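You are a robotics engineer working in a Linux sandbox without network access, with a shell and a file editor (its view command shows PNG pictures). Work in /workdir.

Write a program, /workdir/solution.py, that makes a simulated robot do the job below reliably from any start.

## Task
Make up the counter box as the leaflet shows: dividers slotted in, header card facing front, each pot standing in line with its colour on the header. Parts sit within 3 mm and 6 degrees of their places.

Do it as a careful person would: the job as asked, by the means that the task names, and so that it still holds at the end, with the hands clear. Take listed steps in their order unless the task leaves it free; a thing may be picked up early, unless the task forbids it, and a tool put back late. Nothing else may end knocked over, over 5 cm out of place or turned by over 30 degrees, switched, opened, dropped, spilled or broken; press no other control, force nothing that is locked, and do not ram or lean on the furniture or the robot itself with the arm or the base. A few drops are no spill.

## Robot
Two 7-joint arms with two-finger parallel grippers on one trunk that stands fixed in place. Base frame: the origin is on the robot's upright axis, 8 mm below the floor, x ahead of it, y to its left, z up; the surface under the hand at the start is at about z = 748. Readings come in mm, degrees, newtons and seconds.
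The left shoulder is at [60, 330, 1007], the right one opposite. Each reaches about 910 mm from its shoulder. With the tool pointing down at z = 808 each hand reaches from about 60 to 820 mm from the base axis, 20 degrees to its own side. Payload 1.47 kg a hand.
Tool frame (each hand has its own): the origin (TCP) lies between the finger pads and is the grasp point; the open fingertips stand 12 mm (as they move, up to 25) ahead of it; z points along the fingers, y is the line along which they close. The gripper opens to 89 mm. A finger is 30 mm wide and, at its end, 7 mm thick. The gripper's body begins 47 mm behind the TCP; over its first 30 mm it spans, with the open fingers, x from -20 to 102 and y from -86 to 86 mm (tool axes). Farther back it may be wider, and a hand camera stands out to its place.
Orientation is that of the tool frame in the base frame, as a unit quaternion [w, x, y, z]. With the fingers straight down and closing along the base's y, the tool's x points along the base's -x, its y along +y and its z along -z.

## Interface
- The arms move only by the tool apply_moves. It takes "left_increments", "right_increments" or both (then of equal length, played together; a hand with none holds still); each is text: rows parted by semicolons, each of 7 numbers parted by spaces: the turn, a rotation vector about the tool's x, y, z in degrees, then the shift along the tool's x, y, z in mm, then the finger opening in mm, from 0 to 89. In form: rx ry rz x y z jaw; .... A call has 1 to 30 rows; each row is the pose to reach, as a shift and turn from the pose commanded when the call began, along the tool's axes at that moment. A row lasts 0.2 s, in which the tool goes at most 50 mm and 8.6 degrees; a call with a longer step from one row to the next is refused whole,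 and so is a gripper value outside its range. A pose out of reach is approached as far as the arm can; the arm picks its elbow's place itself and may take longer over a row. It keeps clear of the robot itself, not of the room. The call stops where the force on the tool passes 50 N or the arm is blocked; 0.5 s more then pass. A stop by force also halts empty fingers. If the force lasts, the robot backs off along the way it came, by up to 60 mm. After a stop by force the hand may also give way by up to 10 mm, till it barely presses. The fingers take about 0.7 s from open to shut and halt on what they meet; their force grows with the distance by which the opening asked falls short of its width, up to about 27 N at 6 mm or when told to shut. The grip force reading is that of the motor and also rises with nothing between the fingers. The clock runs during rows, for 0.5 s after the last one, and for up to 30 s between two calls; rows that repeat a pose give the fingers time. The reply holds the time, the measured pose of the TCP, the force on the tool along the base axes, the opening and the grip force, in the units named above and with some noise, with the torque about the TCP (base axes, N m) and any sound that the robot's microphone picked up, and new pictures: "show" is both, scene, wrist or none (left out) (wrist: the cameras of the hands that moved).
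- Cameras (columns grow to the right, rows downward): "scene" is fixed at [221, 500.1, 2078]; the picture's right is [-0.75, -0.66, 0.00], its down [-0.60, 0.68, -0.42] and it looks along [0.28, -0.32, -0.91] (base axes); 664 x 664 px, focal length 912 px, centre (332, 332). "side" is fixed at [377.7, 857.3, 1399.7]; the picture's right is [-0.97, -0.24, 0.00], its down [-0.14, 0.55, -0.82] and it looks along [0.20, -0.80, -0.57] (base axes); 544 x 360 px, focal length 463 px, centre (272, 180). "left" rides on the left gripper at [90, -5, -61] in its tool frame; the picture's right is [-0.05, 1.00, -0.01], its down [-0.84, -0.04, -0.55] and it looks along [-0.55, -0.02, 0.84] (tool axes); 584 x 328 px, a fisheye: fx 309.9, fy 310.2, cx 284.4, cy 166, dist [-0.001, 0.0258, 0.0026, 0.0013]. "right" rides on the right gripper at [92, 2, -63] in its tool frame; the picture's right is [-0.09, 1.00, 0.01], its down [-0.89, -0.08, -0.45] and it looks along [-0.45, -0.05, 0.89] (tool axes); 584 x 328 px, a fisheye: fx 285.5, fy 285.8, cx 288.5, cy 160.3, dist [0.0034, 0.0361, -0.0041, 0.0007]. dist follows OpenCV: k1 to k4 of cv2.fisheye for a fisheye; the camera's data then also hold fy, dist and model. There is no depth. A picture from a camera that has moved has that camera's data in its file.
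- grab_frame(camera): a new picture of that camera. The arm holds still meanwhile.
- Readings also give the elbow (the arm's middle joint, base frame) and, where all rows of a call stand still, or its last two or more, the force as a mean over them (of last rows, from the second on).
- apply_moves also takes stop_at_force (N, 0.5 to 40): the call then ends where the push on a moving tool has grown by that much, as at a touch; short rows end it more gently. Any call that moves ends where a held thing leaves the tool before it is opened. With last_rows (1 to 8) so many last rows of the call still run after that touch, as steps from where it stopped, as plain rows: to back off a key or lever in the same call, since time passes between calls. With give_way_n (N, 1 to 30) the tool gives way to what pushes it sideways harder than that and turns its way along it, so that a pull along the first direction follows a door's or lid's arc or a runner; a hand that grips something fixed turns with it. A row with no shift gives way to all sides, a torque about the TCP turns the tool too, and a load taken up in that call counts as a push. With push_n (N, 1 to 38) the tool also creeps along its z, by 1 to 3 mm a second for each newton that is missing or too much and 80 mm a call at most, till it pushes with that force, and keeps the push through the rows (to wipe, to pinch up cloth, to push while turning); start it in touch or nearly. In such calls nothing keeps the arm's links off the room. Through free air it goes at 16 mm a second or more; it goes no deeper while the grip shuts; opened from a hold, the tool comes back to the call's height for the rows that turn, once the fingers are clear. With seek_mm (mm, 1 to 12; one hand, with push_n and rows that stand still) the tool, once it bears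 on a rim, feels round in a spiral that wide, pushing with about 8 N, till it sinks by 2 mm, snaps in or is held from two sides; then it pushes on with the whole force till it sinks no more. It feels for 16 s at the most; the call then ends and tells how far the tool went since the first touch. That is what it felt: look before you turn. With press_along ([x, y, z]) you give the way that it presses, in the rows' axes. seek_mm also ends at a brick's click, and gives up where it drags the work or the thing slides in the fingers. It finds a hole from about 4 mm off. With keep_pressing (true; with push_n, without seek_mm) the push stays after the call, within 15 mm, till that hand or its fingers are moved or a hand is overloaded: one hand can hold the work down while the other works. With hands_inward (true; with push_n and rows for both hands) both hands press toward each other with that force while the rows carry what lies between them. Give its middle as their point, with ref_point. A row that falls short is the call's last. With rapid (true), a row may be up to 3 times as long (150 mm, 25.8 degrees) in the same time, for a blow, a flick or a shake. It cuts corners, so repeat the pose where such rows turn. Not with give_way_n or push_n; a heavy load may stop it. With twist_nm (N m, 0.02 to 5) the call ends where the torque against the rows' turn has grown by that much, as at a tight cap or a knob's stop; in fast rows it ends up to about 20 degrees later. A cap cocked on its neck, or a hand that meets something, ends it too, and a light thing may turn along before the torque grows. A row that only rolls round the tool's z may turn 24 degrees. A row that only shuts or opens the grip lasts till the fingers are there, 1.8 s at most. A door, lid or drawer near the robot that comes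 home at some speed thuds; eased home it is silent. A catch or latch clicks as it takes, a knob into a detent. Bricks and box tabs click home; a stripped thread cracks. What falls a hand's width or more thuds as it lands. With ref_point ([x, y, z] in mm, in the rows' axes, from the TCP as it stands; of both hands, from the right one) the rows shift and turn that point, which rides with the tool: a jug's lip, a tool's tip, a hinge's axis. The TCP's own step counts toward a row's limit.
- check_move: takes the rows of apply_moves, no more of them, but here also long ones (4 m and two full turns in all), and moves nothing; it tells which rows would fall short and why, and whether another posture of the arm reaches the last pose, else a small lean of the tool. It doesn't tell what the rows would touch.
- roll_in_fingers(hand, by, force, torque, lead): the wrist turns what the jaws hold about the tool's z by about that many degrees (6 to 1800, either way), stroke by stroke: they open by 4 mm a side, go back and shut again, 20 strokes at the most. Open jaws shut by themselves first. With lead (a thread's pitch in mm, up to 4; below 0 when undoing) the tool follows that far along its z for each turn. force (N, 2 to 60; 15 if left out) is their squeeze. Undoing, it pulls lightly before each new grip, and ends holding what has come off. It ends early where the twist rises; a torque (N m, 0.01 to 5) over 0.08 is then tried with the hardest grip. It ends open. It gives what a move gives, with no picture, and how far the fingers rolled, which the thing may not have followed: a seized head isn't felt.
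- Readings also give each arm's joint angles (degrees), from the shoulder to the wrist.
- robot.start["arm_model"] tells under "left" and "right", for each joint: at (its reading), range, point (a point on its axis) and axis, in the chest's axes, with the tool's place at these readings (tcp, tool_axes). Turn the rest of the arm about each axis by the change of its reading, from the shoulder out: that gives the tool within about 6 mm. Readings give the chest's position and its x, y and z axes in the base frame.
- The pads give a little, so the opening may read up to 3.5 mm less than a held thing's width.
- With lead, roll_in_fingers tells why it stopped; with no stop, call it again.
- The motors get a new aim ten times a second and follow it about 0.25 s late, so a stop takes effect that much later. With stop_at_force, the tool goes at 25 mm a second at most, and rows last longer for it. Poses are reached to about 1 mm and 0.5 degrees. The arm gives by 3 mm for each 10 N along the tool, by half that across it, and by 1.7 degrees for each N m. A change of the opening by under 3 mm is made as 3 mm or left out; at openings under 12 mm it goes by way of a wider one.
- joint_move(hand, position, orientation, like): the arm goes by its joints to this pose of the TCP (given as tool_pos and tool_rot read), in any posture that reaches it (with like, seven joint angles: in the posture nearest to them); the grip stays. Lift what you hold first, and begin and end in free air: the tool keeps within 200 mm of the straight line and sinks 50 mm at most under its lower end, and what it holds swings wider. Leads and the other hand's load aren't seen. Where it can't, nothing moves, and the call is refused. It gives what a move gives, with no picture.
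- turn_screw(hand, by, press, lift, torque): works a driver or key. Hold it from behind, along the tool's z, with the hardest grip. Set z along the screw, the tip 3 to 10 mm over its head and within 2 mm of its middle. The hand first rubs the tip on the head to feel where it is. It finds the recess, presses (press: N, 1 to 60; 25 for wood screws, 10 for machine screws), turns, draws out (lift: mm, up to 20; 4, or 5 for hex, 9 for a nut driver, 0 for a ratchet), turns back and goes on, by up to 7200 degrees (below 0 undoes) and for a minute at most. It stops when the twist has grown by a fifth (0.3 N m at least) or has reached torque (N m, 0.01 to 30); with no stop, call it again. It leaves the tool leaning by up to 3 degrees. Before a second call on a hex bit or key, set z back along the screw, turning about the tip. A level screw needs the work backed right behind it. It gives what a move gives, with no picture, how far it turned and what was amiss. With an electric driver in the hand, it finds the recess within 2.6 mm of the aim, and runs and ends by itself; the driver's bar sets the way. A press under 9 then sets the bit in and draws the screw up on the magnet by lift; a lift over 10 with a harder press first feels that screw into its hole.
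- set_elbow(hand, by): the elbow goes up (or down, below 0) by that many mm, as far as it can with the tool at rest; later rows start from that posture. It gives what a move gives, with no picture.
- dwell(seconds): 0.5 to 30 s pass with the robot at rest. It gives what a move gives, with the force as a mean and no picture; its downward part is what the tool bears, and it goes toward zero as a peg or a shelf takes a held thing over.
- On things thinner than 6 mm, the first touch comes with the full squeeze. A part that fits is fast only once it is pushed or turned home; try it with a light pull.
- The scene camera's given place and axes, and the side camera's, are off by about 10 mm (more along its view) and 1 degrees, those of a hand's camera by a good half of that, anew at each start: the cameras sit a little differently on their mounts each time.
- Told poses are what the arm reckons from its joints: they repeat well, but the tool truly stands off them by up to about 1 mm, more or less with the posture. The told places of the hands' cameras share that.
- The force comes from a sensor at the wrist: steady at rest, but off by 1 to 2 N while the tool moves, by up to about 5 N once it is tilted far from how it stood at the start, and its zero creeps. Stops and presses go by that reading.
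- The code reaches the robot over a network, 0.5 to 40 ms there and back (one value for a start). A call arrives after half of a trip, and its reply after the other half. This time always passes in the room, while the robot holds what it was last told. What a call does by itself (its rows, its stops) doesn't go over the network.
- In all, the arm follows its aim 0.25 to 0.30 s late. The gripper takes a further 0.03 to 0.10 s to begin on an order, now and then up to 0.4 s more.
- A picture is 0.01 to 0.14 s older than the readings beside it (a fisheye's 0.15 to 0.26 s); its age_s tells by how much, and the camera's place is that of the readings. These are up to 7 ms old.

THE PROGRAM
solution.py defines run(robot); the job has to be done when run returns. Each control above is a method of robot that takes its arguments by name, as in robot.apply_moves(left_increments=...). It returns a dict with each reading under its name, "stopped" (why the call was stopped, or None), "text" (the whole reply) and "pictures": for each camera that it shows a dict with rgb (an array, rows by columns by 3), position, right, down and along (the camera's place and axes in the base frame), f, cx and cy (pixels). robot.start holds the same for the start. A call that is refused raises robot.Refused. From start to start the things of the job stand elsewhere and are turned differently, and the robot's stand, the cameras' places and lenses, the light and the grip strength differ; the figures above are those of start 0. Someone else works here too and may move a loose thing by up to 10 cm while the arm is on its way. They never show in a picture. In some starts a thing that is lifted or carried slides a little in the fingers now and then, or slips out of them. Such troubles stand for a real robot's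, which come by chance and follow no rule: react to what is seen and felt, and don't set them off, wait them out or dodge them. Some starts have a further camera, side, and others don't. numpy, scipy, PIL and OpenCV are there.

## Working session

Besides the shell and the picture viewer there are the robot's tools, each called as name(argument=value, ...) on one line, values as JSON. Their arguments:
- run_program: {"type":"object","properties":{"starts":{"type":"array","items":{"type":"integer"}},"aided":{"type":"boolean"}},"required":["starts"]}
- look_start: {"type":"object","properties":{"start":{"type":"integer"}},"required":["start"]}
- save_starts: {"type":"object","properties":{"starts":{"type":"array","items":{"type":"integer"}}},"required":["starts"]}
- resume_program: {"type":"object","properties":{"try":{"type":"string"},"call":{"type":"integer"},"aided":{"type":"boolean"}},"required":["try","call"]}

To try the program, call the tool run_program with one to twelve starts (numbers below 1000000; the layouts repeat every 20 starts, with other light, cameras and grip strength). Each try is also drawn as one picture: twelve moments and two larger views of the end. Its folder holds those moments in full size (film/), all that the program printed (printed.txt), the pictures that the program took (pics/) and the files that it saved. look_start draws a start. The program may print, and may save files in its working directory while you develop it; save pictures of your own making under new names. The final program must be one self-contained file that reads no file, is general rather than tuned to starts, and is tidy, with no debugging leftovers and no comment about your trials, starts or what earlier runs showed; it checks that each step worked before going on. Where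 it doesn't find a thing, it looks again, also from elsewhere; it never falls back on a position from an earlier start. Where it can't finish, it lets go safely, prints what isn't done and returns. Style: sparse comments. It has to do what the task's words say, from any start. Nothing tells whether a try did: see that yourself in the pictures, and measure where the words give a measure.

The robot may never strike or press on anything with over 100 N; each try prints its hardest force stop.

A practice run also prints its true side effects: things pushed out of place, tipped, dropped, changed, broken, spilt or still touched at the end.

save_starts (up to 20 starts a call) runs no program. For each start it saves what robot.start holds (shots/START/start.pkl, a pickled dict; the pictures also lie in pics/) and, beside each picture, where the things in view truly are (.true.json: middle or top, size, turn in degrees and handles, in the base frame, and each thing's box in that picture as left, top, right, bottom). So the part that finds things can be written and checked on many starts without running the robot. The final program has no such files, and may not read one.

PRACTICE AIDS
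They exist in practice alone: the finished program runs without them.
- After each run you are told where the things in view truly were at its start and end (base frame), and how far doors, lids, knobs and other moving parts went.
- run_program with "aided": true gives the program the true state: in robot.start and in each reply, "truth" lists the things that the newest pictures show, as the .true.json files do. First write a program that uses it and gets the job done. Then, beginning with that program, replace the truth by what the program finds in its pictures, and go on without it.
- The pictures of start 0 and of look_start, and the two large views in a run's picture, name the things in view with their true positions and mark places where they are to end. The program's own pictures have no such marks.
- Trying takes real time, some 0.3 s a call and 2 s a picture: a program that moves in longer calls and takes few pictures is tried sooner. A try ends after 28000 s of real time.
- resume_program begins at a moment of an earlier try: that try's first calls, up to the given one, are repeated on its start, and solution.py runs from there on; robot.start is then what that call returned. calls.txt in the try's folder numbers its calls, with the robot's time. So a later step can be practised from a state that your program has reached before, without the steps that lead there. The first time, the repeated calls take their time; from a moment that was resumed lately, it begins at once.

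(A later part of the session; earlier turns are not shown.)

```bash
cd /workdir && cat src/p1_base.py src/p2_arm.py src/p6_bench.py
```

```text
"""Make up the counter box: long divider, four short dividers, ten pots, header card."""
import copy
import heapq
import itertools
from contextlib import suppress
from dataclasses import dataclass, replace
from functools import lru_cache

import cv2
import numpy as np
from scipy.optimize import least_squares, linear_sum_assignment
from scipy.spatial.transform import Rotation

EX, EY, EZ = np.eye(3)


class Trouble(Exception):
    """A step that did not work."""


class OutOfReach(Trouble):
    """An arm fell short of its goal."""


# ---------------------------------------------------------------- geometry

def turn(rotvec):
    return Rotation.from_rotvec(rotvec, degrees=True).as_matrix()


def rotvec(R):
    return Rotation.from_matrix(R).as_rotvec(degrees=True)


def unit(v):
    return v / np.maximum(np.linalg.norm(v, axis=-1, keepdims=True), 1e-9)


def heading(v):
    return np.degrees(np.arctan2(v[1], v[0]))


def wrap(angle, period=360.0):
    return (angle + period / 2) % period - period / 2


class Pose:
    def __init__(self, p=(0, 0, 0), R=np.eye(3)):
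        self.p, self.R = np.array(p, float), np.array(R, float)

    def __matmul__(self, other):
        return Pose(self.p + self.R @ other.p, self.R @ other.R)

    def __call__(self, points):
        return np.asarray(points, float) @ self.R.T + self.p

    def inv(self):
        return Pose(-self.R.T @ self.p, self.R.T)

    def shifted(self, d):
        return Pose(self.p + d, self.R)

    def nudged(self, shift, rot=(0, 0, 0)):
        return self @ Pose(shift, turn(rot))

    def towards(self, other, t):
        return Pose(self.p + t * (other.p - self.p), self.R @ turn(t * rotvec(self.R.T @ other.R)))

    def gap(self, other):
        return np.linalg.norm(other.p - self.p), np.linalg.norm(rotvec(self.R.T @ other.R))

    @property
    def yaw(self):
        return heading(self.R[:, 0])

    @property
    def tilt(self):
        return np.degrees(np.arccos(np.clip(self.R[2, 2], -1, 1)))


def flat_pose(x, y, z, yaw):
    return Pose((x, y, z), turn(yaw * EZ))


def tool_rot(yaw, lean=0.0):
    """Fingers down, the camera on the side `yaw`, the tips leaning that way by `lean`."""
    return turn(yaw * EZ) @ turn(-lean * EY) @ np.diag([1.0, -1.0, -1.0])


def tool_yaw(R):
    """The camera's side once the fingers are swung straight down."""
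    return heading(R[:, 0] + R[2, 0] / (1.001 - R[2, 2]) * R[:, 2])


def tip_depth(jaw):
    """How far the fingertips stand ahead of the TCP; the fingers swing on links."""
    return np.sqrt(55.0 ** 2 - (jaw / 2 - 9.0) ** 2) - 30.0


# ---------------------------------------------------------------- arms

STRETCH = 648.9           # shoulder to wrist, arm straight
WRIST_BACK, WRIST_SIDE = 246.7, 76.0
SHOULDER, REACH = np.array([60.0, 330.0]), 880.0
OPEN = 89.0


def told_camera(picture):
    u, _, vt = np.linalg.svd(np.column_stack([picture[k] for k in ("right", "down", "along")]))
    return Pose(picture["position"], u @ vt)


class Arm:
    """Moves one hand through absolute poses and keeps track of the commanded one."""

    def __init__(self, robot, name):
        self.robot, self.name, self.reply = robot, name, robot.start
        self.side = 1.0 if name == "left" else -1.0
        model = robot.start["arm_model"][name]
        self.shoulder = np.array(robot.start["chest position"]) + model["point"][0]
        self.roll_sense = np.sign(np.dot(model["axis"][6], model["tool_axes"][2]))
        self.swing_sense = np.sign(model["axis"][0][2])
        self.aim, self.jaw = self.pose, min(self.gap, OPEN)
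        self.mount, self.box, self.board = np.zeros(6), None, None
        self.load, self.hold, self.width, self.aside = None, None, 0.0, False
        self.lens = self.pose.inv() @ told_camera(robot.start["pictures"][name])

    def read(self, key):
        return self.reply[f"{self.name}_{key}"]

    @property
    def pose(self):
        w, x, y, z = self.read("tool_rot")
        return Pose(self.read("tool_pos"), Rotation.from_quat([x, y, z, w]).as_matrix())

    @property
    def gap(self):
        return self.read("finger_gap")

    @property
    def force(self):
        return np.array(self.read("wrist_force"))

    def slack(self, pose):
        """Reach that is left over at this pose of the tool, in mm."""
        d = pose.p - self.shoulder
        along = d @ pose.R[:, 2]
        across = np.sqrt(max(d @ d - along ** 2, 0.0))
        return STRETCH - np.hypot(along - WRIST_BACK, across - WRIST_SIDE)

    def wrist(self, pose):
        """Where the forearm ends."""
        z = pose.R[:, 2]
        out = pose.p - self.shoulder
        return pose.p - WRIST_BACK * z - WRIST_SIDE * unit(out - out @ z * z)

    def strain(self, *poses):
        """Grows as the arm nears its full stretch, a straight wrist or the wrist's stop; the wrist stays high."""
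        worst = 0.0
        for pose in poses:
            slack, z = self.slack(pose), pose.R[:, 2]
            wrist = pose.p - WRIST_BACK * z - self.shoulder
            rolled = abs(wrap(tool_yaw(pose.R) - heading(wrist)))
            if slack < 8 or rolled > 135 or self.wrist(pose)[2] < self.box.p[2] + 75:
                return np.inf
            bend = 35 + 0.1 * max(0, 300 - slack) - np.degrees(np.arcsin(z @ unit(wrist * [1, 1, 0])))
            worst = max(worst, max(0, 40 - slack) / 15 + max(0, 15 - bend) / 10 + max(0, rolled - 60) / 50)
        return worst

    @property
    def awkward(self):
        joints = self.read("joint angles")
        return abs(joints[2]) > 50 or abs(joints[4]) > 100 or joints[5] < 0

    @property
    def hand(self):
        return Thing("hand", self.pose, BODY + finger_blocks(self.gap))

    @property
    def pinch(self):
        """Where the fingertips are, in the frame of the load."""
        return self.hold.inv()(tip_depth(self.width) * EZ)

    def square_up(self):
        """A card that is held by its faces lies midway between the fingers."""
        if self.width < 6:
            normal, pinch = self.hold.R[:, 1], self.pinch * [1, 0, 1]
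            R = Rotation.align_vectors([EY * np.sign(normal[1])], [normal])[0].as_matrix() @ self.hold.R
            self.hold = Pose(tip_depth(self.width) * EZ - R @ pinch, R)

    def within_reach(self, pose, margin=10.0):
        """The pose, drawn towards the shoulder as far as it has to be."""
        inward = unit((self.shoulder - pose.p) * [1, 1, 0])
        for _ in range(80):
            if self.slack(pose) >= margin:
                break
            pose = pose.shifted(4 * inward)
        return pose

    def bearing(self, point):
        return heading(point - self.shoulder)

    def eye_pose(self, target, yaw, tilt, distance):
        """The tool pose whose camera looks at `target`, `tilt` degrees from straight down towards `yaw`."""
        along = self.lens.R[:, 2]
        R = tool_rot(yaw, tilt + np.degrees(np.arctan2(-along[0], along[2])))
        return Pose(target - R @ (distance * along + self.lens.p), R)

    def increments(self, rows):
        steps = [(self.aim.inv() @ pose, jaw) for pose, jaw in rows]
        text = ";".join(" ".join(f"{v:.4f}" for v in (*rotvec(step.R), *step.p, jaw)) for step, jaw in steps)
        return {f"{self.name}_increments": text}

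    def reaches(self, path):
        """Whether the arm can follow the path from the posture that it is in."""
        rows = [(pose, self.jaw) for pose in reversed(path[::-1 - len(path) // 30])]
        with suppress(self.robot.Refused):
            return "fall short" not in self.robot.check_move(**self.increments(rows))["text"]
        return False

    def play(self, rows, **options):
        """Runs (pose, jaw) rows; returns why they were stopped, if they were."""
        for first in range(0, len(rows), 30):
            part = rows[first:first + 30]
            try:
                self.reply = self.robot.apply_moves(**self.increments(part), **options)
            except self.robot.Refused as refusal:
                raise Trouble(f"a move was refused: {refusal}") from None
            self.aim, self.jaw = part[-1]
            stopped = self.reply["stopped"] or next((k for k in self.reply if "out of reach" in k), None)
            if stopped:
                self.aim = self.pose
            if self.load and ("left the tool" in str(stopped) or self.gap < self.width / 2):
                lost, self.load = self.load, None
                lost.pose = self.pose @ self.hold
                raise Trouble(f"the {lost.name} slipped out of the fingers")
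            if stopped:
                return stopped
        return None

    def rows(self, path, jaw=None, step=45.0, angle=8.0):
        jaw, here, rows = self.jaw if jaw is None else jaw, self.aim, []
        for goal in path:
            far, turned = here.gap(goal)
            count = max(1, int(np.ceil(max(far / step, turned / angle))))
            rows += [(here.towards(goal, k / count), jaw) for k in range(1, count + 1)]
            here = goal
        return rows

    def move(self, *path, jaw=None, step=45.0, angle=8.0, rest=0, **options):
        rows = self.rows(path, jaw, step, angle)
        return self.play(rows + rows[-1:] * rest, **options)

    def glide(self, path, jaw=None, rest=0):
        """Follows closely spaced poses, with as few rows as the step limits allow."""
        kept = [self.aim]
        for pose, following in zip(path, path[1:]):
            far, turned = kept[-1].gap(following)
            if far > 41 or turned > 8:
                kept.append(pose)
        return self.move(*kept[1:], path[-1], jaw=jaw, rest=rest)

    def swing(self, goal):
        """Goes by the joints, into a posture with the elbow up and the wrist untwisted."""
        bearing = self.bearing(goal.p - WRIST_BACK * goal.R[:, 2])
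        rolled = wrap(tool_yaw(goal.R) - bearing)
        like = [self.swing_sense * bearing, 20, 0, 110, 0, 60, -self.roll_sense * rolled]
        x, y, z, w = Rotation.from_matrix(goal.R).as_quat()
        try:
            self.reply = self.robot.joint_move(hand=self.name, position=goal.p.tolist(), orientation=[w, x, y, z],
                                               like=[float(v) for v in like])
        except self.robot.Refused:
            print('   swing refused')  #DEV
            return False
        self.aim = self.pose if self.reply["stopped"] else goal
        return not self.reply["stopped"]

    def centre_wrist(self):
        angle = -self.roll_sense * self.read("joint angles")[6]
        self.play([(self.aim.nudged((0, 0, 0), EZ * angle * k / 9), self.jaw) for k in range(1, 10)])

    def feel(self, goal, force, step):
        """Goes on until something pushes back; gives how far short of the goal that was."""
        stopped = self.move(goal, step=step, stop_at_force=force)
        return np.linalg.norm(goal.p - self.pose.p) if stopped else 0.0

    def feel_along(self, *stages):
        """Feels through (goal, force, step) stages as far as the first touch."""
        for stage in stages:
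            if self.feel(*stage):
                break

    def set_jaw(self, jaw):
        return self.play([(self.aim, jaw)] * 2)

    def grip(self, thing, tool, width, askew=0.0):
        """Shuts the fingers; tells whether they hold something of that width."""
        self.set_jaw(0)
        if abs(self.gap - width) < 1.5 + width / 12 + askew and self.gap > width / 2:
            self.load, self.hold, self.width = thing, tool.inv(), width
        return self.load is thing

    def release(self, place, jaw, back=45.0):
        self.load.pose, self.load = place, None
        self.set_jaw(jaw)
        self.move(self.within_reach(self.aim.nudged(-back * EZ)), step=15, rest=2)

    def settle(self, goal):
        """Takes out what the joints' friction leaves over."""
        for _ in range(4):
            now = self.pose
            far, turned = now.gap(goal)
            if far < 0.4 and turned < 0.2 or far > 5:
                break
            self.move(self.aim.towards(self.aim @ now.inv() @ goal, 0.6))
        self.aim = goal


# ---------------------------------------------------------------- the bench

TABLE_GUESS = 745.0
FREE_AIR = 70.0
WORK_DEPTH = 218.0        # the hands keep out of the leaflet's room, this far behind the box
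CROSS_REACH = 260.0
WORK_AREA = ((380, 980), (-700, 600))


class Bench:
    """Both arms, what is known to stand on the table, and moves through free air."""

    def __init__(self, robot):
        self.robot = robot
        self.arms = [Arm(robot, name) for name in ("left", "right")]
        self.things = []
        self.box = Thing("box", flat_pose(600, 0, TABLE_GUESS + RIM, 0), BOX)

    def other(self, arm):
        return self.arms[arm is self.arms[0]]

    def table(self, arm=None):
        return (arm.box if arm else self.box.pose).p[2] - RIM

    @property
    def area(self):
        x, y, _ = self.box.pose.p
        return (x - 280, x + 380), (y - 500, y + 500)

    def obstacles(self, *but):
        top = Thing("table", flat_pose(0, 0, self.table(), 0), [block((-2000, 2000), (-2000, 2000), (-100, 0))])
        backdrop = Thing("backdrop", self.box.pose.nudged((WORK_DEPTH, 0, -RIM), 18 * EY),
                         [block((0, 90), (-420, 35), (0, 330))])
        plate = Thing("plate", self.box.pose, PLATE)
        return [thing for thing in (top, self.box, plate, backdrop, *self.things) if thing not in but]

    def crowding(self, poses, jaw, *but, spare=0.0):
        """Grows as the hand comes near other things at these poses; without bound where it would touch them."""
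        room = min(clearance(pose(hand_points(jaw)), self.obstacles(*but), 10) for pose in poses) + spare
        return np.inf if room < 2 else max(0.0, 10 - room) / 4

    def bare_spots(self, thing, radius):
        """Free places on the table in front of the box and beside it."""
        spots = self.box.pose(lattice((-180, 20), (-300, 300), (-RIM, -RIM), step=50))
        things = self.obstacles(thing)[1:]
        return [spot for spot in spots if spot[0] > 420 and clearance(spot + 10 * EZ[None], things, radius) >= radius]

    def look(self, arm):
        return View(self.robot.grab_frame(camera=arm.name)["pictures"][arm.name], arm)

    def route(self, arm, goal, levels):
        """Up, across and down; the wrist never turns through its far stop."""
        stops = [pose.shifted((level - pose.p[2]) * EZ) for pose, level in zip((arm.aim, goal), levels)]
        yaws = [tool_yaw(pose.R) for pose in stops]
        if abs(yaws[1] - yaws[0]) > 120:
            stops.insert(1, Pose((stops[0].p + stops[1].p) / 2, tool_rot(np.mean(yaws), 15)))
        path, here = [], arm.aim
        for stop in (*stops, goal):
            far, turned = here.gap(stop)
            count = int(np.ceil(max(far / 20, turned / 7.5) - 1e-6))
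            path += [here.towards(stop, k / count) for k in range(1, count + 1)]
            here = stop
        margin = min(10.0, arm.slack(goal), arm.slack(arm.aim))
        return [arm.within_reach(pose, margin) for pose in path] or [goal]

    def way(self, arm, goal, jaw):
        """The lowest way on which hand and load pass everything, and a pot wherever it may stand."""
        points = hand_points(round(arm.gap if jaw is None else max(jaw, arm.gap)))
        if arm.load:
            points = np.vstack([points, arm.hold(skin(arm.load.blocks, 10))])
        things = [*self.obstacles(arm.load), self.other(arm).hand]
        needed = min(14.0, *(clearance(pose(points), things) for pose in (arm.aim, goal))) - 1
        low = [pose.p[2] + max(0.0, self.table() + FREE_AIR - pose(points)[:, 2].min()) for pose in (arm.aim, goal)]
        ways = []
        for levels in (low, *([max(low) + rise] * 2 for rise in (0, 12, 25, 50, 80, 120))):
            path = self.route(arm, goal, levels)
            ways.append((min(clearance(pose(points), things) for pose in path), path))
            if ways[-1][0] >= needed:
                break
        print('      tight way',arm.name,needed,[round(w[0],1) for w in ways]) if ways[-1][0]<needed else None  #DEV
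        return max(ways, key=lambda way: way[0])[1]

    def travel(self, arm, goal, jaw=None, rest=2):
        stopped = arm.glide(self.way(arm, goal, jaw), jaw, rest)
        if stopped:
            mishap = OutOfReach if "out of reach" in stopped else Trouble
            raise mishap(f"the {arm.name} arm was stopped on its way: {stopped}")

    def relocate(self, arm, goal, jaw=None):
        """Takes an empty hand to the goal from high up, which also sets its posture right."""
        def raised(pose):
            return arm.within_reach(pose.shifted(max(0.0, self.table() + 200 - pose.p[2]) * EZ))

        arm.aside = False
        if arm.aim.gap(raised(arm.aim))[0] > 5:
            self.travel(arm, raised(arm.aim), rest=0)
        arm.swing(raised(goal))
        self.travel(arm, goal, jaw)

    def reach_out(self, arm, goal, jaw):
        if arm.aside or arm.awkward:
            self.relocate(arm, goal, jaw)
        else:
            self.travel(arm, goal, jaw)

    def park(self, arm):
        if arm.aside != "parked":
            self.relocate(arm, Pose((400, arm.side * 620, self.table() + 240), tool_rot(arm.side * 30, 0)))
            arm.aside = "parked"

    def wing(self, arm):
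        return Pose((450, arm.side * 380, self.table() + 240), tool_rot(arm.side * 20))

    def withdraw(self, arm):
        """Parks an arm that is near the other hand's load, which a swing would not mind."""
        self.travel(arm, self.wing(arm), rest=0)
        self.park(arm)

    def grasp(self, arm, thing, tool, width, askew=0.0):
        """Goes on from a pose that is ready for it, and backs off again if that fails."""
        goal, jaw = thing.pose @ tool, arm.jaw
        near = goal.nudged(-22 * EZ)
        arm.move(near, step=15, angle=4)
        short = arm.feel(goal.nudged(-7 * EZ), 6, 5)
        short = short + 7 if short else arm.feel(goal, 4, 2)
        say(arm,f'   grasp short {short:.1f}') if short else None  #DEV
        if short:
            arm.move(arm.pose.nudged((tip_depth(jaw) - tip_depth(width) - 0.2) * EZ))
        allowed = 6 if thing.blocks is POT else 8.5
        if short > allowed or not arm.grip(thing, thing.pose.inv() @ arm.aim, width, askew):
            say(arm,'   missed')  #DEV
            arm.set_jaw(jaw)
            arm.move(near)
            raise Trouble(f"the fingers missed the {thing.name}")

    def set_down(self, arm, place, start, jaw):
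        """Lowers the load from `start` above the place until it bears, and lets go."""
        def tool(height):
            return place.shifted(height * EZ) @ arm.hold.inv()

        arm.feel(tool(start), 6, 5)
        arm.settle(tool(start))
        if arm.feel(tool(4), 5, 5) > 4:
            arm.move(tool(start), step=10)
            raise Trouble(f"the {arm.load.name} met something on its way down")
        arm.feel(tool(-8), 4, 1.5)
        say(arm,f'   lowered {(arm.pose@arm.hold).p[2]-place.p[2]:.1f}')  #DEV
        arm.release(place, jaw)

    def put_away(self, arm):
        """Lowers the load over a free place until it bears, and lets go there."""
        points = (arm.pose @ arm.hold)(skin(arm.load.blocks, 10))
        foot = np.r_[points.mean(0)[:2], points[:, 2].min()]
        spot = min(self.bare_spots(arm.load, 55) or [foot], key=lambda spot: np.linalg.norm(spot - foot))
        self.travel(arm, arm.within_reach(arm.aim.shifted(spot - foot + FREE_AIR * EZ), 40))
        arm.feel(arm.aim.shifted((self.table() - spot[2] - FREE_AIR - 8) * EZ), 4, 5)
        arm.release(arm.pose @ arm.hold, arm.width + 14)

    def view_from(self, arm, target, yaw, tilt, distance):
        """Looks at the target: more slantwise, more from the shoulder's side and from farther off as need be."""
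        for _ in range(50):
            pose = arm.eye_pose(target, yaw, tilt, distance)
            if arm.wrist(pose)[2] < self.table() + 200 or arm.slack(pose) < 25 and tilt > 35:
                distance += 12
            elif arm.slack(pose) < 25:
                yaw, tilt = yaw + 0.15 * wrap(arm.bearing(target) - yaw), tilt + 3
            else:
                break
        with suppress(OutOfReach):
            self.relocate(arm, arm.within_reach(pose), OPEN)
        return self.look(arm)

    def box_in(self, view):
        """The box's pose as this picture has it, or as the arm knew it."""
        known = view.arm.box
        lock = lock_box(view, known, others=[*self.things, self.other(view.arm).hand])
        print('      lock',view.arm.name,lock and (len(lock.points),(known.inv()@lock.box).p,rotvec((known.inv()@lock.box).R)))  #DEV
        if lock is None or np.any(np.array(known.gap(lock.box)) > (4, 1.5)):
            return known
        x = least_squares(lambda x: np.r_[lock.misfit(known.nudged(x[:3], x[3:]), view.camera), x[:3], x[3:] / 0.2],
                          np.zeros(6)).x
        return known.nudged(x[:3], x[3:])

    def spot_box(self, views):
        pose, score = top_search(views, ROUGH_BOX, np.arange(-40, 41, 4), TABLE_GUESS + RIM, WORK_AREA)
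        if score > 0.65:
            self.box.pose = pose
        return score > 0.65

    def find_box(self):
        by_name = {arm.name: arm for arm in self.arms}
        views = [View(picture, by_name.get(name)) for name, picture in self.robot.start["pictures"].items()]
        for arm in self.arms:
            arm.centre_wrist()
        for arm in self.arms:
            if self.spot_box(views):
                return
            self.park(self.other(arm))
            views.append(self.view_from(arm, np.array([600, arm.side * 150, TABLE_GUESS]), 0, 10, 420))
        if not self.spot_box(views[-2:]):
            raise Trouble("the box was not found")

    def calibrate(self, arm):
        """Finds the box exactly, and with it how the arm's camera sits; gives the pictures."""
        self.park(self.other(arm))
        views, locks, guess = [], [], self.box.pose
        for attempt, (turned, tilt, distance) in enumerate(
                ((0, 5, 280), (-55, 10, 230), (0, -18, 210), (55, 10, 230), (0, 25, 240), (-25, 0, 250), (25, 0, 250))):
            if attempt > 4 and len(locks) > 3:
                break
            views.append(self.view_from(arm, guess.p, 0.6 * arm.bearing(guess.p) + turned, tilt, distance))
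            yaws = guess.yaw + np.arange(-10, 11) / (10 if locks else 1)
            guess, _ = top_search(views[-1:], BOX_LAYERS, yaws, guess.p[2], around(guess.p, 24 if locks else 60))
            lock = lock_box(views[-1], guess, (14, 7, 3, 2, 1.5))
            if lock and len(lock.points) > 60:
                locks.append(lock)
                guess = flat_pose(*lock.box.p, lock.box.yaw)
        if len(locks) < 3:
            self.spot_box(views)
            raise Trouble(f"the {arm.name} camera did not make out the box")
        arm.box, arm.mount = calibrate(locks)
        print('calibrated',arm.name,len(locks),arm.box.p,round(arm.box.yaw,2),arm.mount)  #DEV
        self.box.pose, arm.board = arm.box, board_shade(views, arm.box)
        return views

    def views_round(self, arm, target, distance=240, slantwise=False):
        """Pictures of one place from three sides."""
        self.park(self.other(arm))
        sides = ((-35, 42), (0, 35), (35, 42)) if slantwise else ((-60, 28), (0, 0), (60, 28))
        return [self.view_from(arm, target, 0.6 * arm.bearing(target) + turned, tilt, distance)
                for turned, tilt in sides]

    def overview(self, arm, shift=0.0):
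        """Pictures of the arm's side of the table."""
        self.park(self.other(arm))
        views = []
        for x, y, tilt in ((170, 130, 20), (100, 330, 10), (-90, 240, 0)):
            target = self.box.pose((x + shift / 2, arm.side * (y + shift), -20))
            views.append(self.view_from(arm, target, 0.4 * arm.bearing(target), tilt, 350))
        return views
```

```bash
cd /workdir && cat src/p9_pots.py src/pz_main.py; tail -22 runs/035_start302/calls.txt | cut -c1-400
```

```text
# ---------------------------------------------------------------- pots

CELLS = {(column, row): np.array([row * ROW, (2 - column) * PITCH, -DEPTH]) for column in range(5) for row in (1, -1)}
NEAT = 1.6


class Pots:
    """Finds the pots and stands each in a cell of its colour."""

    def __init__(self, bench):
        self.bench, self.order = bench, None

    @property
    def all(self):
        return [thing for thing in self.bench.things if thing.blocks is POT]

    def missing(self):
        return [colour for colour in HUES if sum(pot.kind == colour for pot in self.all) < 2]

    def find(self, views):
        bench, box, placed = self.bench, self.bench.box.pose, [pot for pot in self.all if self.cell_of(pot)]
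        bench.things = [thing for thing in bench.things if thing.blocks is not POT]
        for colour in HUES:
            bench.things += find_pots(views, colour, box, bench.area, bench.obstacles()[1:])
        for pot in placed:
            if pot.kind in self.missing() and self.is_free(CELLS[self.cell_of(pot)]) and self.shows(views, pot):
                bench.things.append(pot)
        if self.missing():
            for top in discs(views, (whiter_than_table,), [POT_HEIGHT + 2], -1, 0.15, bench.table(), bench.area):
                pose = self.missing() and fit_upturned(views, top, box, bench.obstacles()[1:])
                if pose:
                    bench.things.append(Thing(f"{self.missing()[0]} pot", pose, POT, self.missing()[0]))

    def shows(self, views, pot):
        """Whether most of the pictures have the pot's outline where it last stood."""
        others = self.bench.obstacles(pot)[1:]
        near = best_views(views, pot.pose(POT_HEIGHT * EZ), others)
        return sum(fit_pot(view, pot.pose, pot.kind, (3, 3, 0), others) is not None for view in near) > 2

    def is_free(self, cell, *but):
        axis = self.bench.box.pose([cell + 25 * EZ, cell + 55 * EZ])
        return clearance(axis, [pot for pot in self.all if pot not in but]) > POT_RADIUS

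    def stands(self, pot):
        return pot.pose.R[2, 2] > 0.98 and abs(pot.pose.p[2] - ground(self.bench.box.pose, pot.pose.p)[2]) < 6

    def cell_of(self, pot):
        """The cell that the pot is in or over, if any."""
        at = self.bench.box.pose.inv()(pot.pose(POT_HEIGHT / 2 * EZ))
        if np.all(np.abs(at[:2]) < LINER_OUT + 5):
            return min(CELLS, key=lambda key: np.linalg.norm(CELLS[key] - at))
        return None

    def is_home(self, pot):
        key = self.cell_of(pot)
        return key is not None and self.stands(pot) and self.order[key[0]] == pot.kind

    def plan(self, pots):
        """Arm, pot, cell and grip for the one that is easiest to deal with; None if there is no way."""
        bench, options = self.bench, []
        for arm, pot in itertools.product(bench.arms, pots):
            keys = [self.cell_of(pot)] if self.is_home(pot) else [(self.order.index(pot.kind), row) for row in (1, -1)]
            key = next((key for key in keys if self.is_free(CELLS[key], pot)), None)
            if key:
                jaw = POT_LOOSE if self.cell_of(pot) else POT_JAW
                cost, tool = plan_pot(bench, arm, pot, bench.box.pose(CELLS[key]), jaw)
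                options.append((cost + 1.5 * bool(arm.aside), (arm, pot, CELLS[key], tool, jaw)))
        return cheapest(options, lambda _: 0)[1]

    def take(self, arm, pot, tool, jaw):
        bench = self.bench
        _, pose = best_turn(bench, arm, pot, ground(arm.box, pot.pose.p), tool, jaw)
        if pose is None:
            raise Trouble(f"the hand cannot get at the {pot.name}")
        bench.park(bench.other(arm))
        bench.reach_out(arm, (pose @ tool).nudged(-35 * EZ), jaw)
        seen = fit_pot(bench.look(arm), pose, pot.kind, (12, 12, 0), bench.obstacles(pot)[1:])
        print('      hover',seen and seen.p-pose.p)  #DEV
        if seen is None:
            raise Trouble(f"the {pot.name} is not where it was")
        pot.pose = Pose(seen.p, pose.R)
        bench.grasp(arm, pot, tool, 37)

    def put(self, arm, cell):
        """Stands the held pot in the cell; gives how far from its middle it is seen to be."""
        bench, pot = self.bench, arm.load
        _, place = best_turn(bench, arm, pot, bench.box.pose(cell), arm.hold.inv(), POT_LOOSE)
        if place is None:
            raise Trouble(f"the hand cannot get at the cell for the {pot.name}")
        if self.cell_of(pot):
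            arm.move(arm.aim.shifted((DEPTH + 5) * EZ), step=10)
        bench.travel(arm, Pose(arm.box(cell + (POT_HEIGHT + 10) * EZ), place.R) @ arm.hold.inv())
        view = bench.look(arm)
        pot.pose = arm.pose @ arm.hold
        seen = fit_pot(view, pot.pose.nudged(-4 * EZ), pot.kind, (5, 1, 4))
        print('      in hand',seen and pot.pose.inv()(seen.p))  #DEV
        if seen:
            arm.hold = arm.hold.nudged(pot.pose.inv()(seen.p) * [1, 0, 1])
        bench.set_down(arm, Pose(bench.box_in(view)(cell), place.R), DEPTH + 4, POT_LOOSE)
        return self.offset([bench.look(arm)], pot)

    def offset(self, views, pot, boxes=None):
        """How far the pot stands from the middle of its cell."""
        cell, offsets = CELLS[self.cell_of(pot)], []
        for view, box in zip(views, boxes or map(self.bench.box_in, views)):
            seen = fit_pot(view, box @ Pose(cell), pot.kind, (7, 7, 0), self.bench.obstacles(pot)[1:])
            if seen:
                offsets.append(box.inv()(seen.p) - cell)
        print('      placed',pot.name,*offsets)  #DEV
        if not offsets:
            raise Trouble(f"the {pot.name} is not seen standing in its cell")
        pot.pose = Pose(self.bench.box.pose(cell + np.median(offsets, axis=0)))
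        return np.linalg.norm(np.median(offsets, axis=0))

    def bring(self, pots):
        """Puts one of these standing pots in its cell; False if none can be taken there."""
        for attempt in range(3):
            plan = self.plan(pots)
            if plan is None:
                return attempt > 0
            arm, pot, cell, tool, jaw = plan
            print('  pot',arm.name,pot.name,cell[:2])  #DEV
            self.take(arm, pot, tool, jaw)
            if self.put(arm, cell) < NEAT:
                break
            pots = [pot]
        return True

    def follow(self, pot, views, standing, seeds):
        """Brings the pot's pose up to date."""
        others = self.bench.obstacles(pot)[1:]
        if pot.pose.tilt > 175:
            pose = fit_upturned(views, pot.pose.p, self.bench.box.pose, others)
        else:
            pose, likeness = match_pot(views, pot.kind, standing, seeds, others)
            pose = pose if likeness > 0.5 else None
        if pose is None:
            raise Trouble(f"the {pot.name} is not where it was")
        pot.pose = pose

    def rescue(self, pot):
        """Takes a pot from however it lies to a free spot on the table; False if there is no way."""
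        bench, middle, lid = self.bench, pot.pose(POT_HEIGHT / 2 * EZ), pot.pose(48 * EZ)
        views = bench.views_round(bench.arms[int(middle[1] < 0)], middle, 210)
        seeds = [pot.pose] * 8 + [Pose(lid - R @ (48 * EZ), R) for R in ALL_WAYS]
        self.follow(pot, views, Pose(ground(bench.box.pose, lid)), seeds)
        plan = plan_rescue(bench, pot)
        if plan is None:
            return False
        arm, tool, jaw = plan
        bench.park(bench.other(arm))
        planned = pot.pose @ tool
        bench.relocate(arm, planned.nudged(-45 * EZ), jaw)
        self.follow(pot, views + [bench.look(arm)] * 2, None, [pot.pose] * 4)
        if planned.gap(pot.pose @ tool)[0] > 10:
            raise Trouble(f"the {pot.name} has moved")
        bench.grasp(arm, pot, tool, 36)
        arm.feel(arm.within_reach(arm.aim.shifted(40 * EZ)), 12, 5)
        self.rest(arm)
        return True

    def rest(self, arm):
        _, place = plan_rest(self.bench, arm, arm.load, arm.hold.inv())
        if place is None:
            raise Trouble(f"there is no room to set the {arm.load.name} down")
        self.bench.travel(arm, place.shifted(FREE_AIR * EZ) @ arm.hold.inv())
        self.bench.set_down(arm, place, 15, POT_WIDE)

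    def make_room(self, thing):
        """Moves the pot nearest to the thing that can be moved."""
        def distance(pot):
            return clearance(pot.pose([30 * EZ]), [thing], 100)

        near = [pot for pot in self.all if pot is not thing and distance(pot) < 80]
        return any(map(self.rescue, sorted(near, key=distance)))

    def advance(self):
        """One step on: fallen pots leave the box first, those on the table wait until there is room."""
        left = sorted((pot for pot in self.all if not self.is_home(pot)), key=lambda pot: -pot.pose(29 * EZ)[2])
        astray = [pot for pot in left if self.cell_of(pot) and not self.stands(pot)]
        if not astray and self.bring([pot for pot in left if self.stands(pot)]):
            return
        if not any(map(self.rescue, astray or left)) and not any(map(self.make_room, astray or left)):
            raise Trouble(f"no hand can get at the {(astray or left)[0].name}")

    def fill(self):
        bench = self.bench
        for _ in range(25):
            if not all(map(self.is_home, self.all)):
                self.advance()
        if self.missing() or not all(map(self.is_home, self.all)):
            raise Trouble("not all pots are in the box")
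        for _ in range(3):
            views = bench.views_round(bench.arms[int(bench.box.pose.p[1] < 0)], bench.box.pose.p, 250)
            boxes = [bench.box_in(view) for view in views]
            untidy = [pot for pot in self.all if self.offset(views, pot, boxes) > NEAT + 0.5]
            if not untidy:
                return
            for pot in untidy:
                self.bring([pot])
        raise Trouble(f"the {untidy[0].name} cannot be set straight")


# ---------------------------------------------------------------- the job

class Job:
    def __init__(self, robot):
        self.bench = Bench(robot)
        self.racks = {kind: Rack(self.bench, kind) for kind in (HEADER, SHORT, LONG)}
        self.pots = Pots(self.bench)

    def survey(self):
        """Finds everything that is loose, with more pictures from elsewhere if some of it does not show."""
        bench, views = self.bench, []
        for arm in sorted(bench.arms, key=lambda arm: bool(arm.aside)):
            views += bench.views_round(arm, bench.box.pose.p, 270) if arm.box else bench.calibrate(arm)
            views += bench.overview(arm)
        for shift in (90, -90, None):
            found = [not rack.waiting or rack.find(views) for rack in self.racks.values()]
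            self.pots.find(views)
            if shift is None or all(found) and not self.pots.missing():
                break
            views += [view for arm in bench.arms for view in bench.overview(arm, shift)]
        if not all(rack.base.pose for rack in self.racks.values()):
            raise Trouble("not all cards were found")
        header = self.racks[HEADER]
        self.pots.order = self.pots.order or read_header(views, header.base.pose, header.others())

    def free_hands(self):
        for arm in self.bench.arms:
            if arm.load and arm.load.blocks is POT:
                self.pots.rest(arm)

    def persist(self, step, tries):
        """After a mishap, takes stock and has another go."""
        for attempt in range(tries):
            try:
                if attempt:
                    self.free_hands()
                    if step != self.survey and not any(arm.load for arm in self.bench.arms):
                        self.survey()
                return step()
            except (Trouble, ValueError):
                import sys,traceback; print('TROUBLE',sys.exc_info()[1]); isinstance(sys.exc_info()[1],Trouble) or traceback.print_exc(file=sys.stdout)  #DEV
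                if attempt == tries - 1:
                    raise

    def fitting(self, kind, x, y, yaw):
        return Fitting(self.bench, self.racks, self.pots, kind, flat_pose(x, y, -DEPTH, yaw)).run

    def steps(self):
        yield "finding the box", self.bench.find_box, 1
        yield "finding the parts", self.survey, 3
        yield "the long divider", self.fitting(LONG, 0, 0, 90), 8
        for number, y in enumerate(LONG.notches[::-1], 1):
            yield f"short divider {number}", self.fitting(SHORT, 0, y, 0), 8
        yield "the pots", self.pots.fill, 10
        yield "the header card", self.fitting(HEADER, CHANNEL, 0, 90), 8
        yield "the last check of the pots", self.pots.fill, 3

    def finish(self):
        for arm in sorted(self.bench.arms, key=lambda arm: bool(arm.load)):
            with suppress(Trouble):
                if arm.load:
                    self.bench.put_away(arm)
            with suppress(Trouble):
                self.bench.park(arm)

    def run(self):
        steps = list(self.steps())
        try:
            while steps:
                self.persist(*steps[0][1:])
                steps.pop(0)
            print("The counter box is made up.")
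        except Exception as trouble:
            import sys,traceback; traceback.print_exc(file=sys.stdout)  #DEV
            print(f"Stopped: {trouble}. Not done: {', '.join(name for name, _, _ in steps)}.")
        finally:
            self.finish()


def run(robot):
    Job(robot).run()
451 612.8 s grab_frame
452 614.1 s apply_moves
453 615.2 s apply_moves
454 616.6 s apply_moves
455 618.5 s apply_moves
456 620.6 s apply_moves
457 623.5 s apply_moves
458 624.4 s apply_moves
459 625.2 s apply_moves
460 626.1 s apply_moves
461 626.9 s apply_moves
462 627.8 s apply_moves
463 628.6 s apply_moves
464 629.5 s apply_moves
465 630.7 s apply_moves
466 635.0 s apply_moves
467 636.1 s apply_moves
468 637.9 s apply_moves
469 639.3 s apply_moves
470 643.1 s joint_move
471 644.3 s apply_moves
472 644.3 s grab_frame
```

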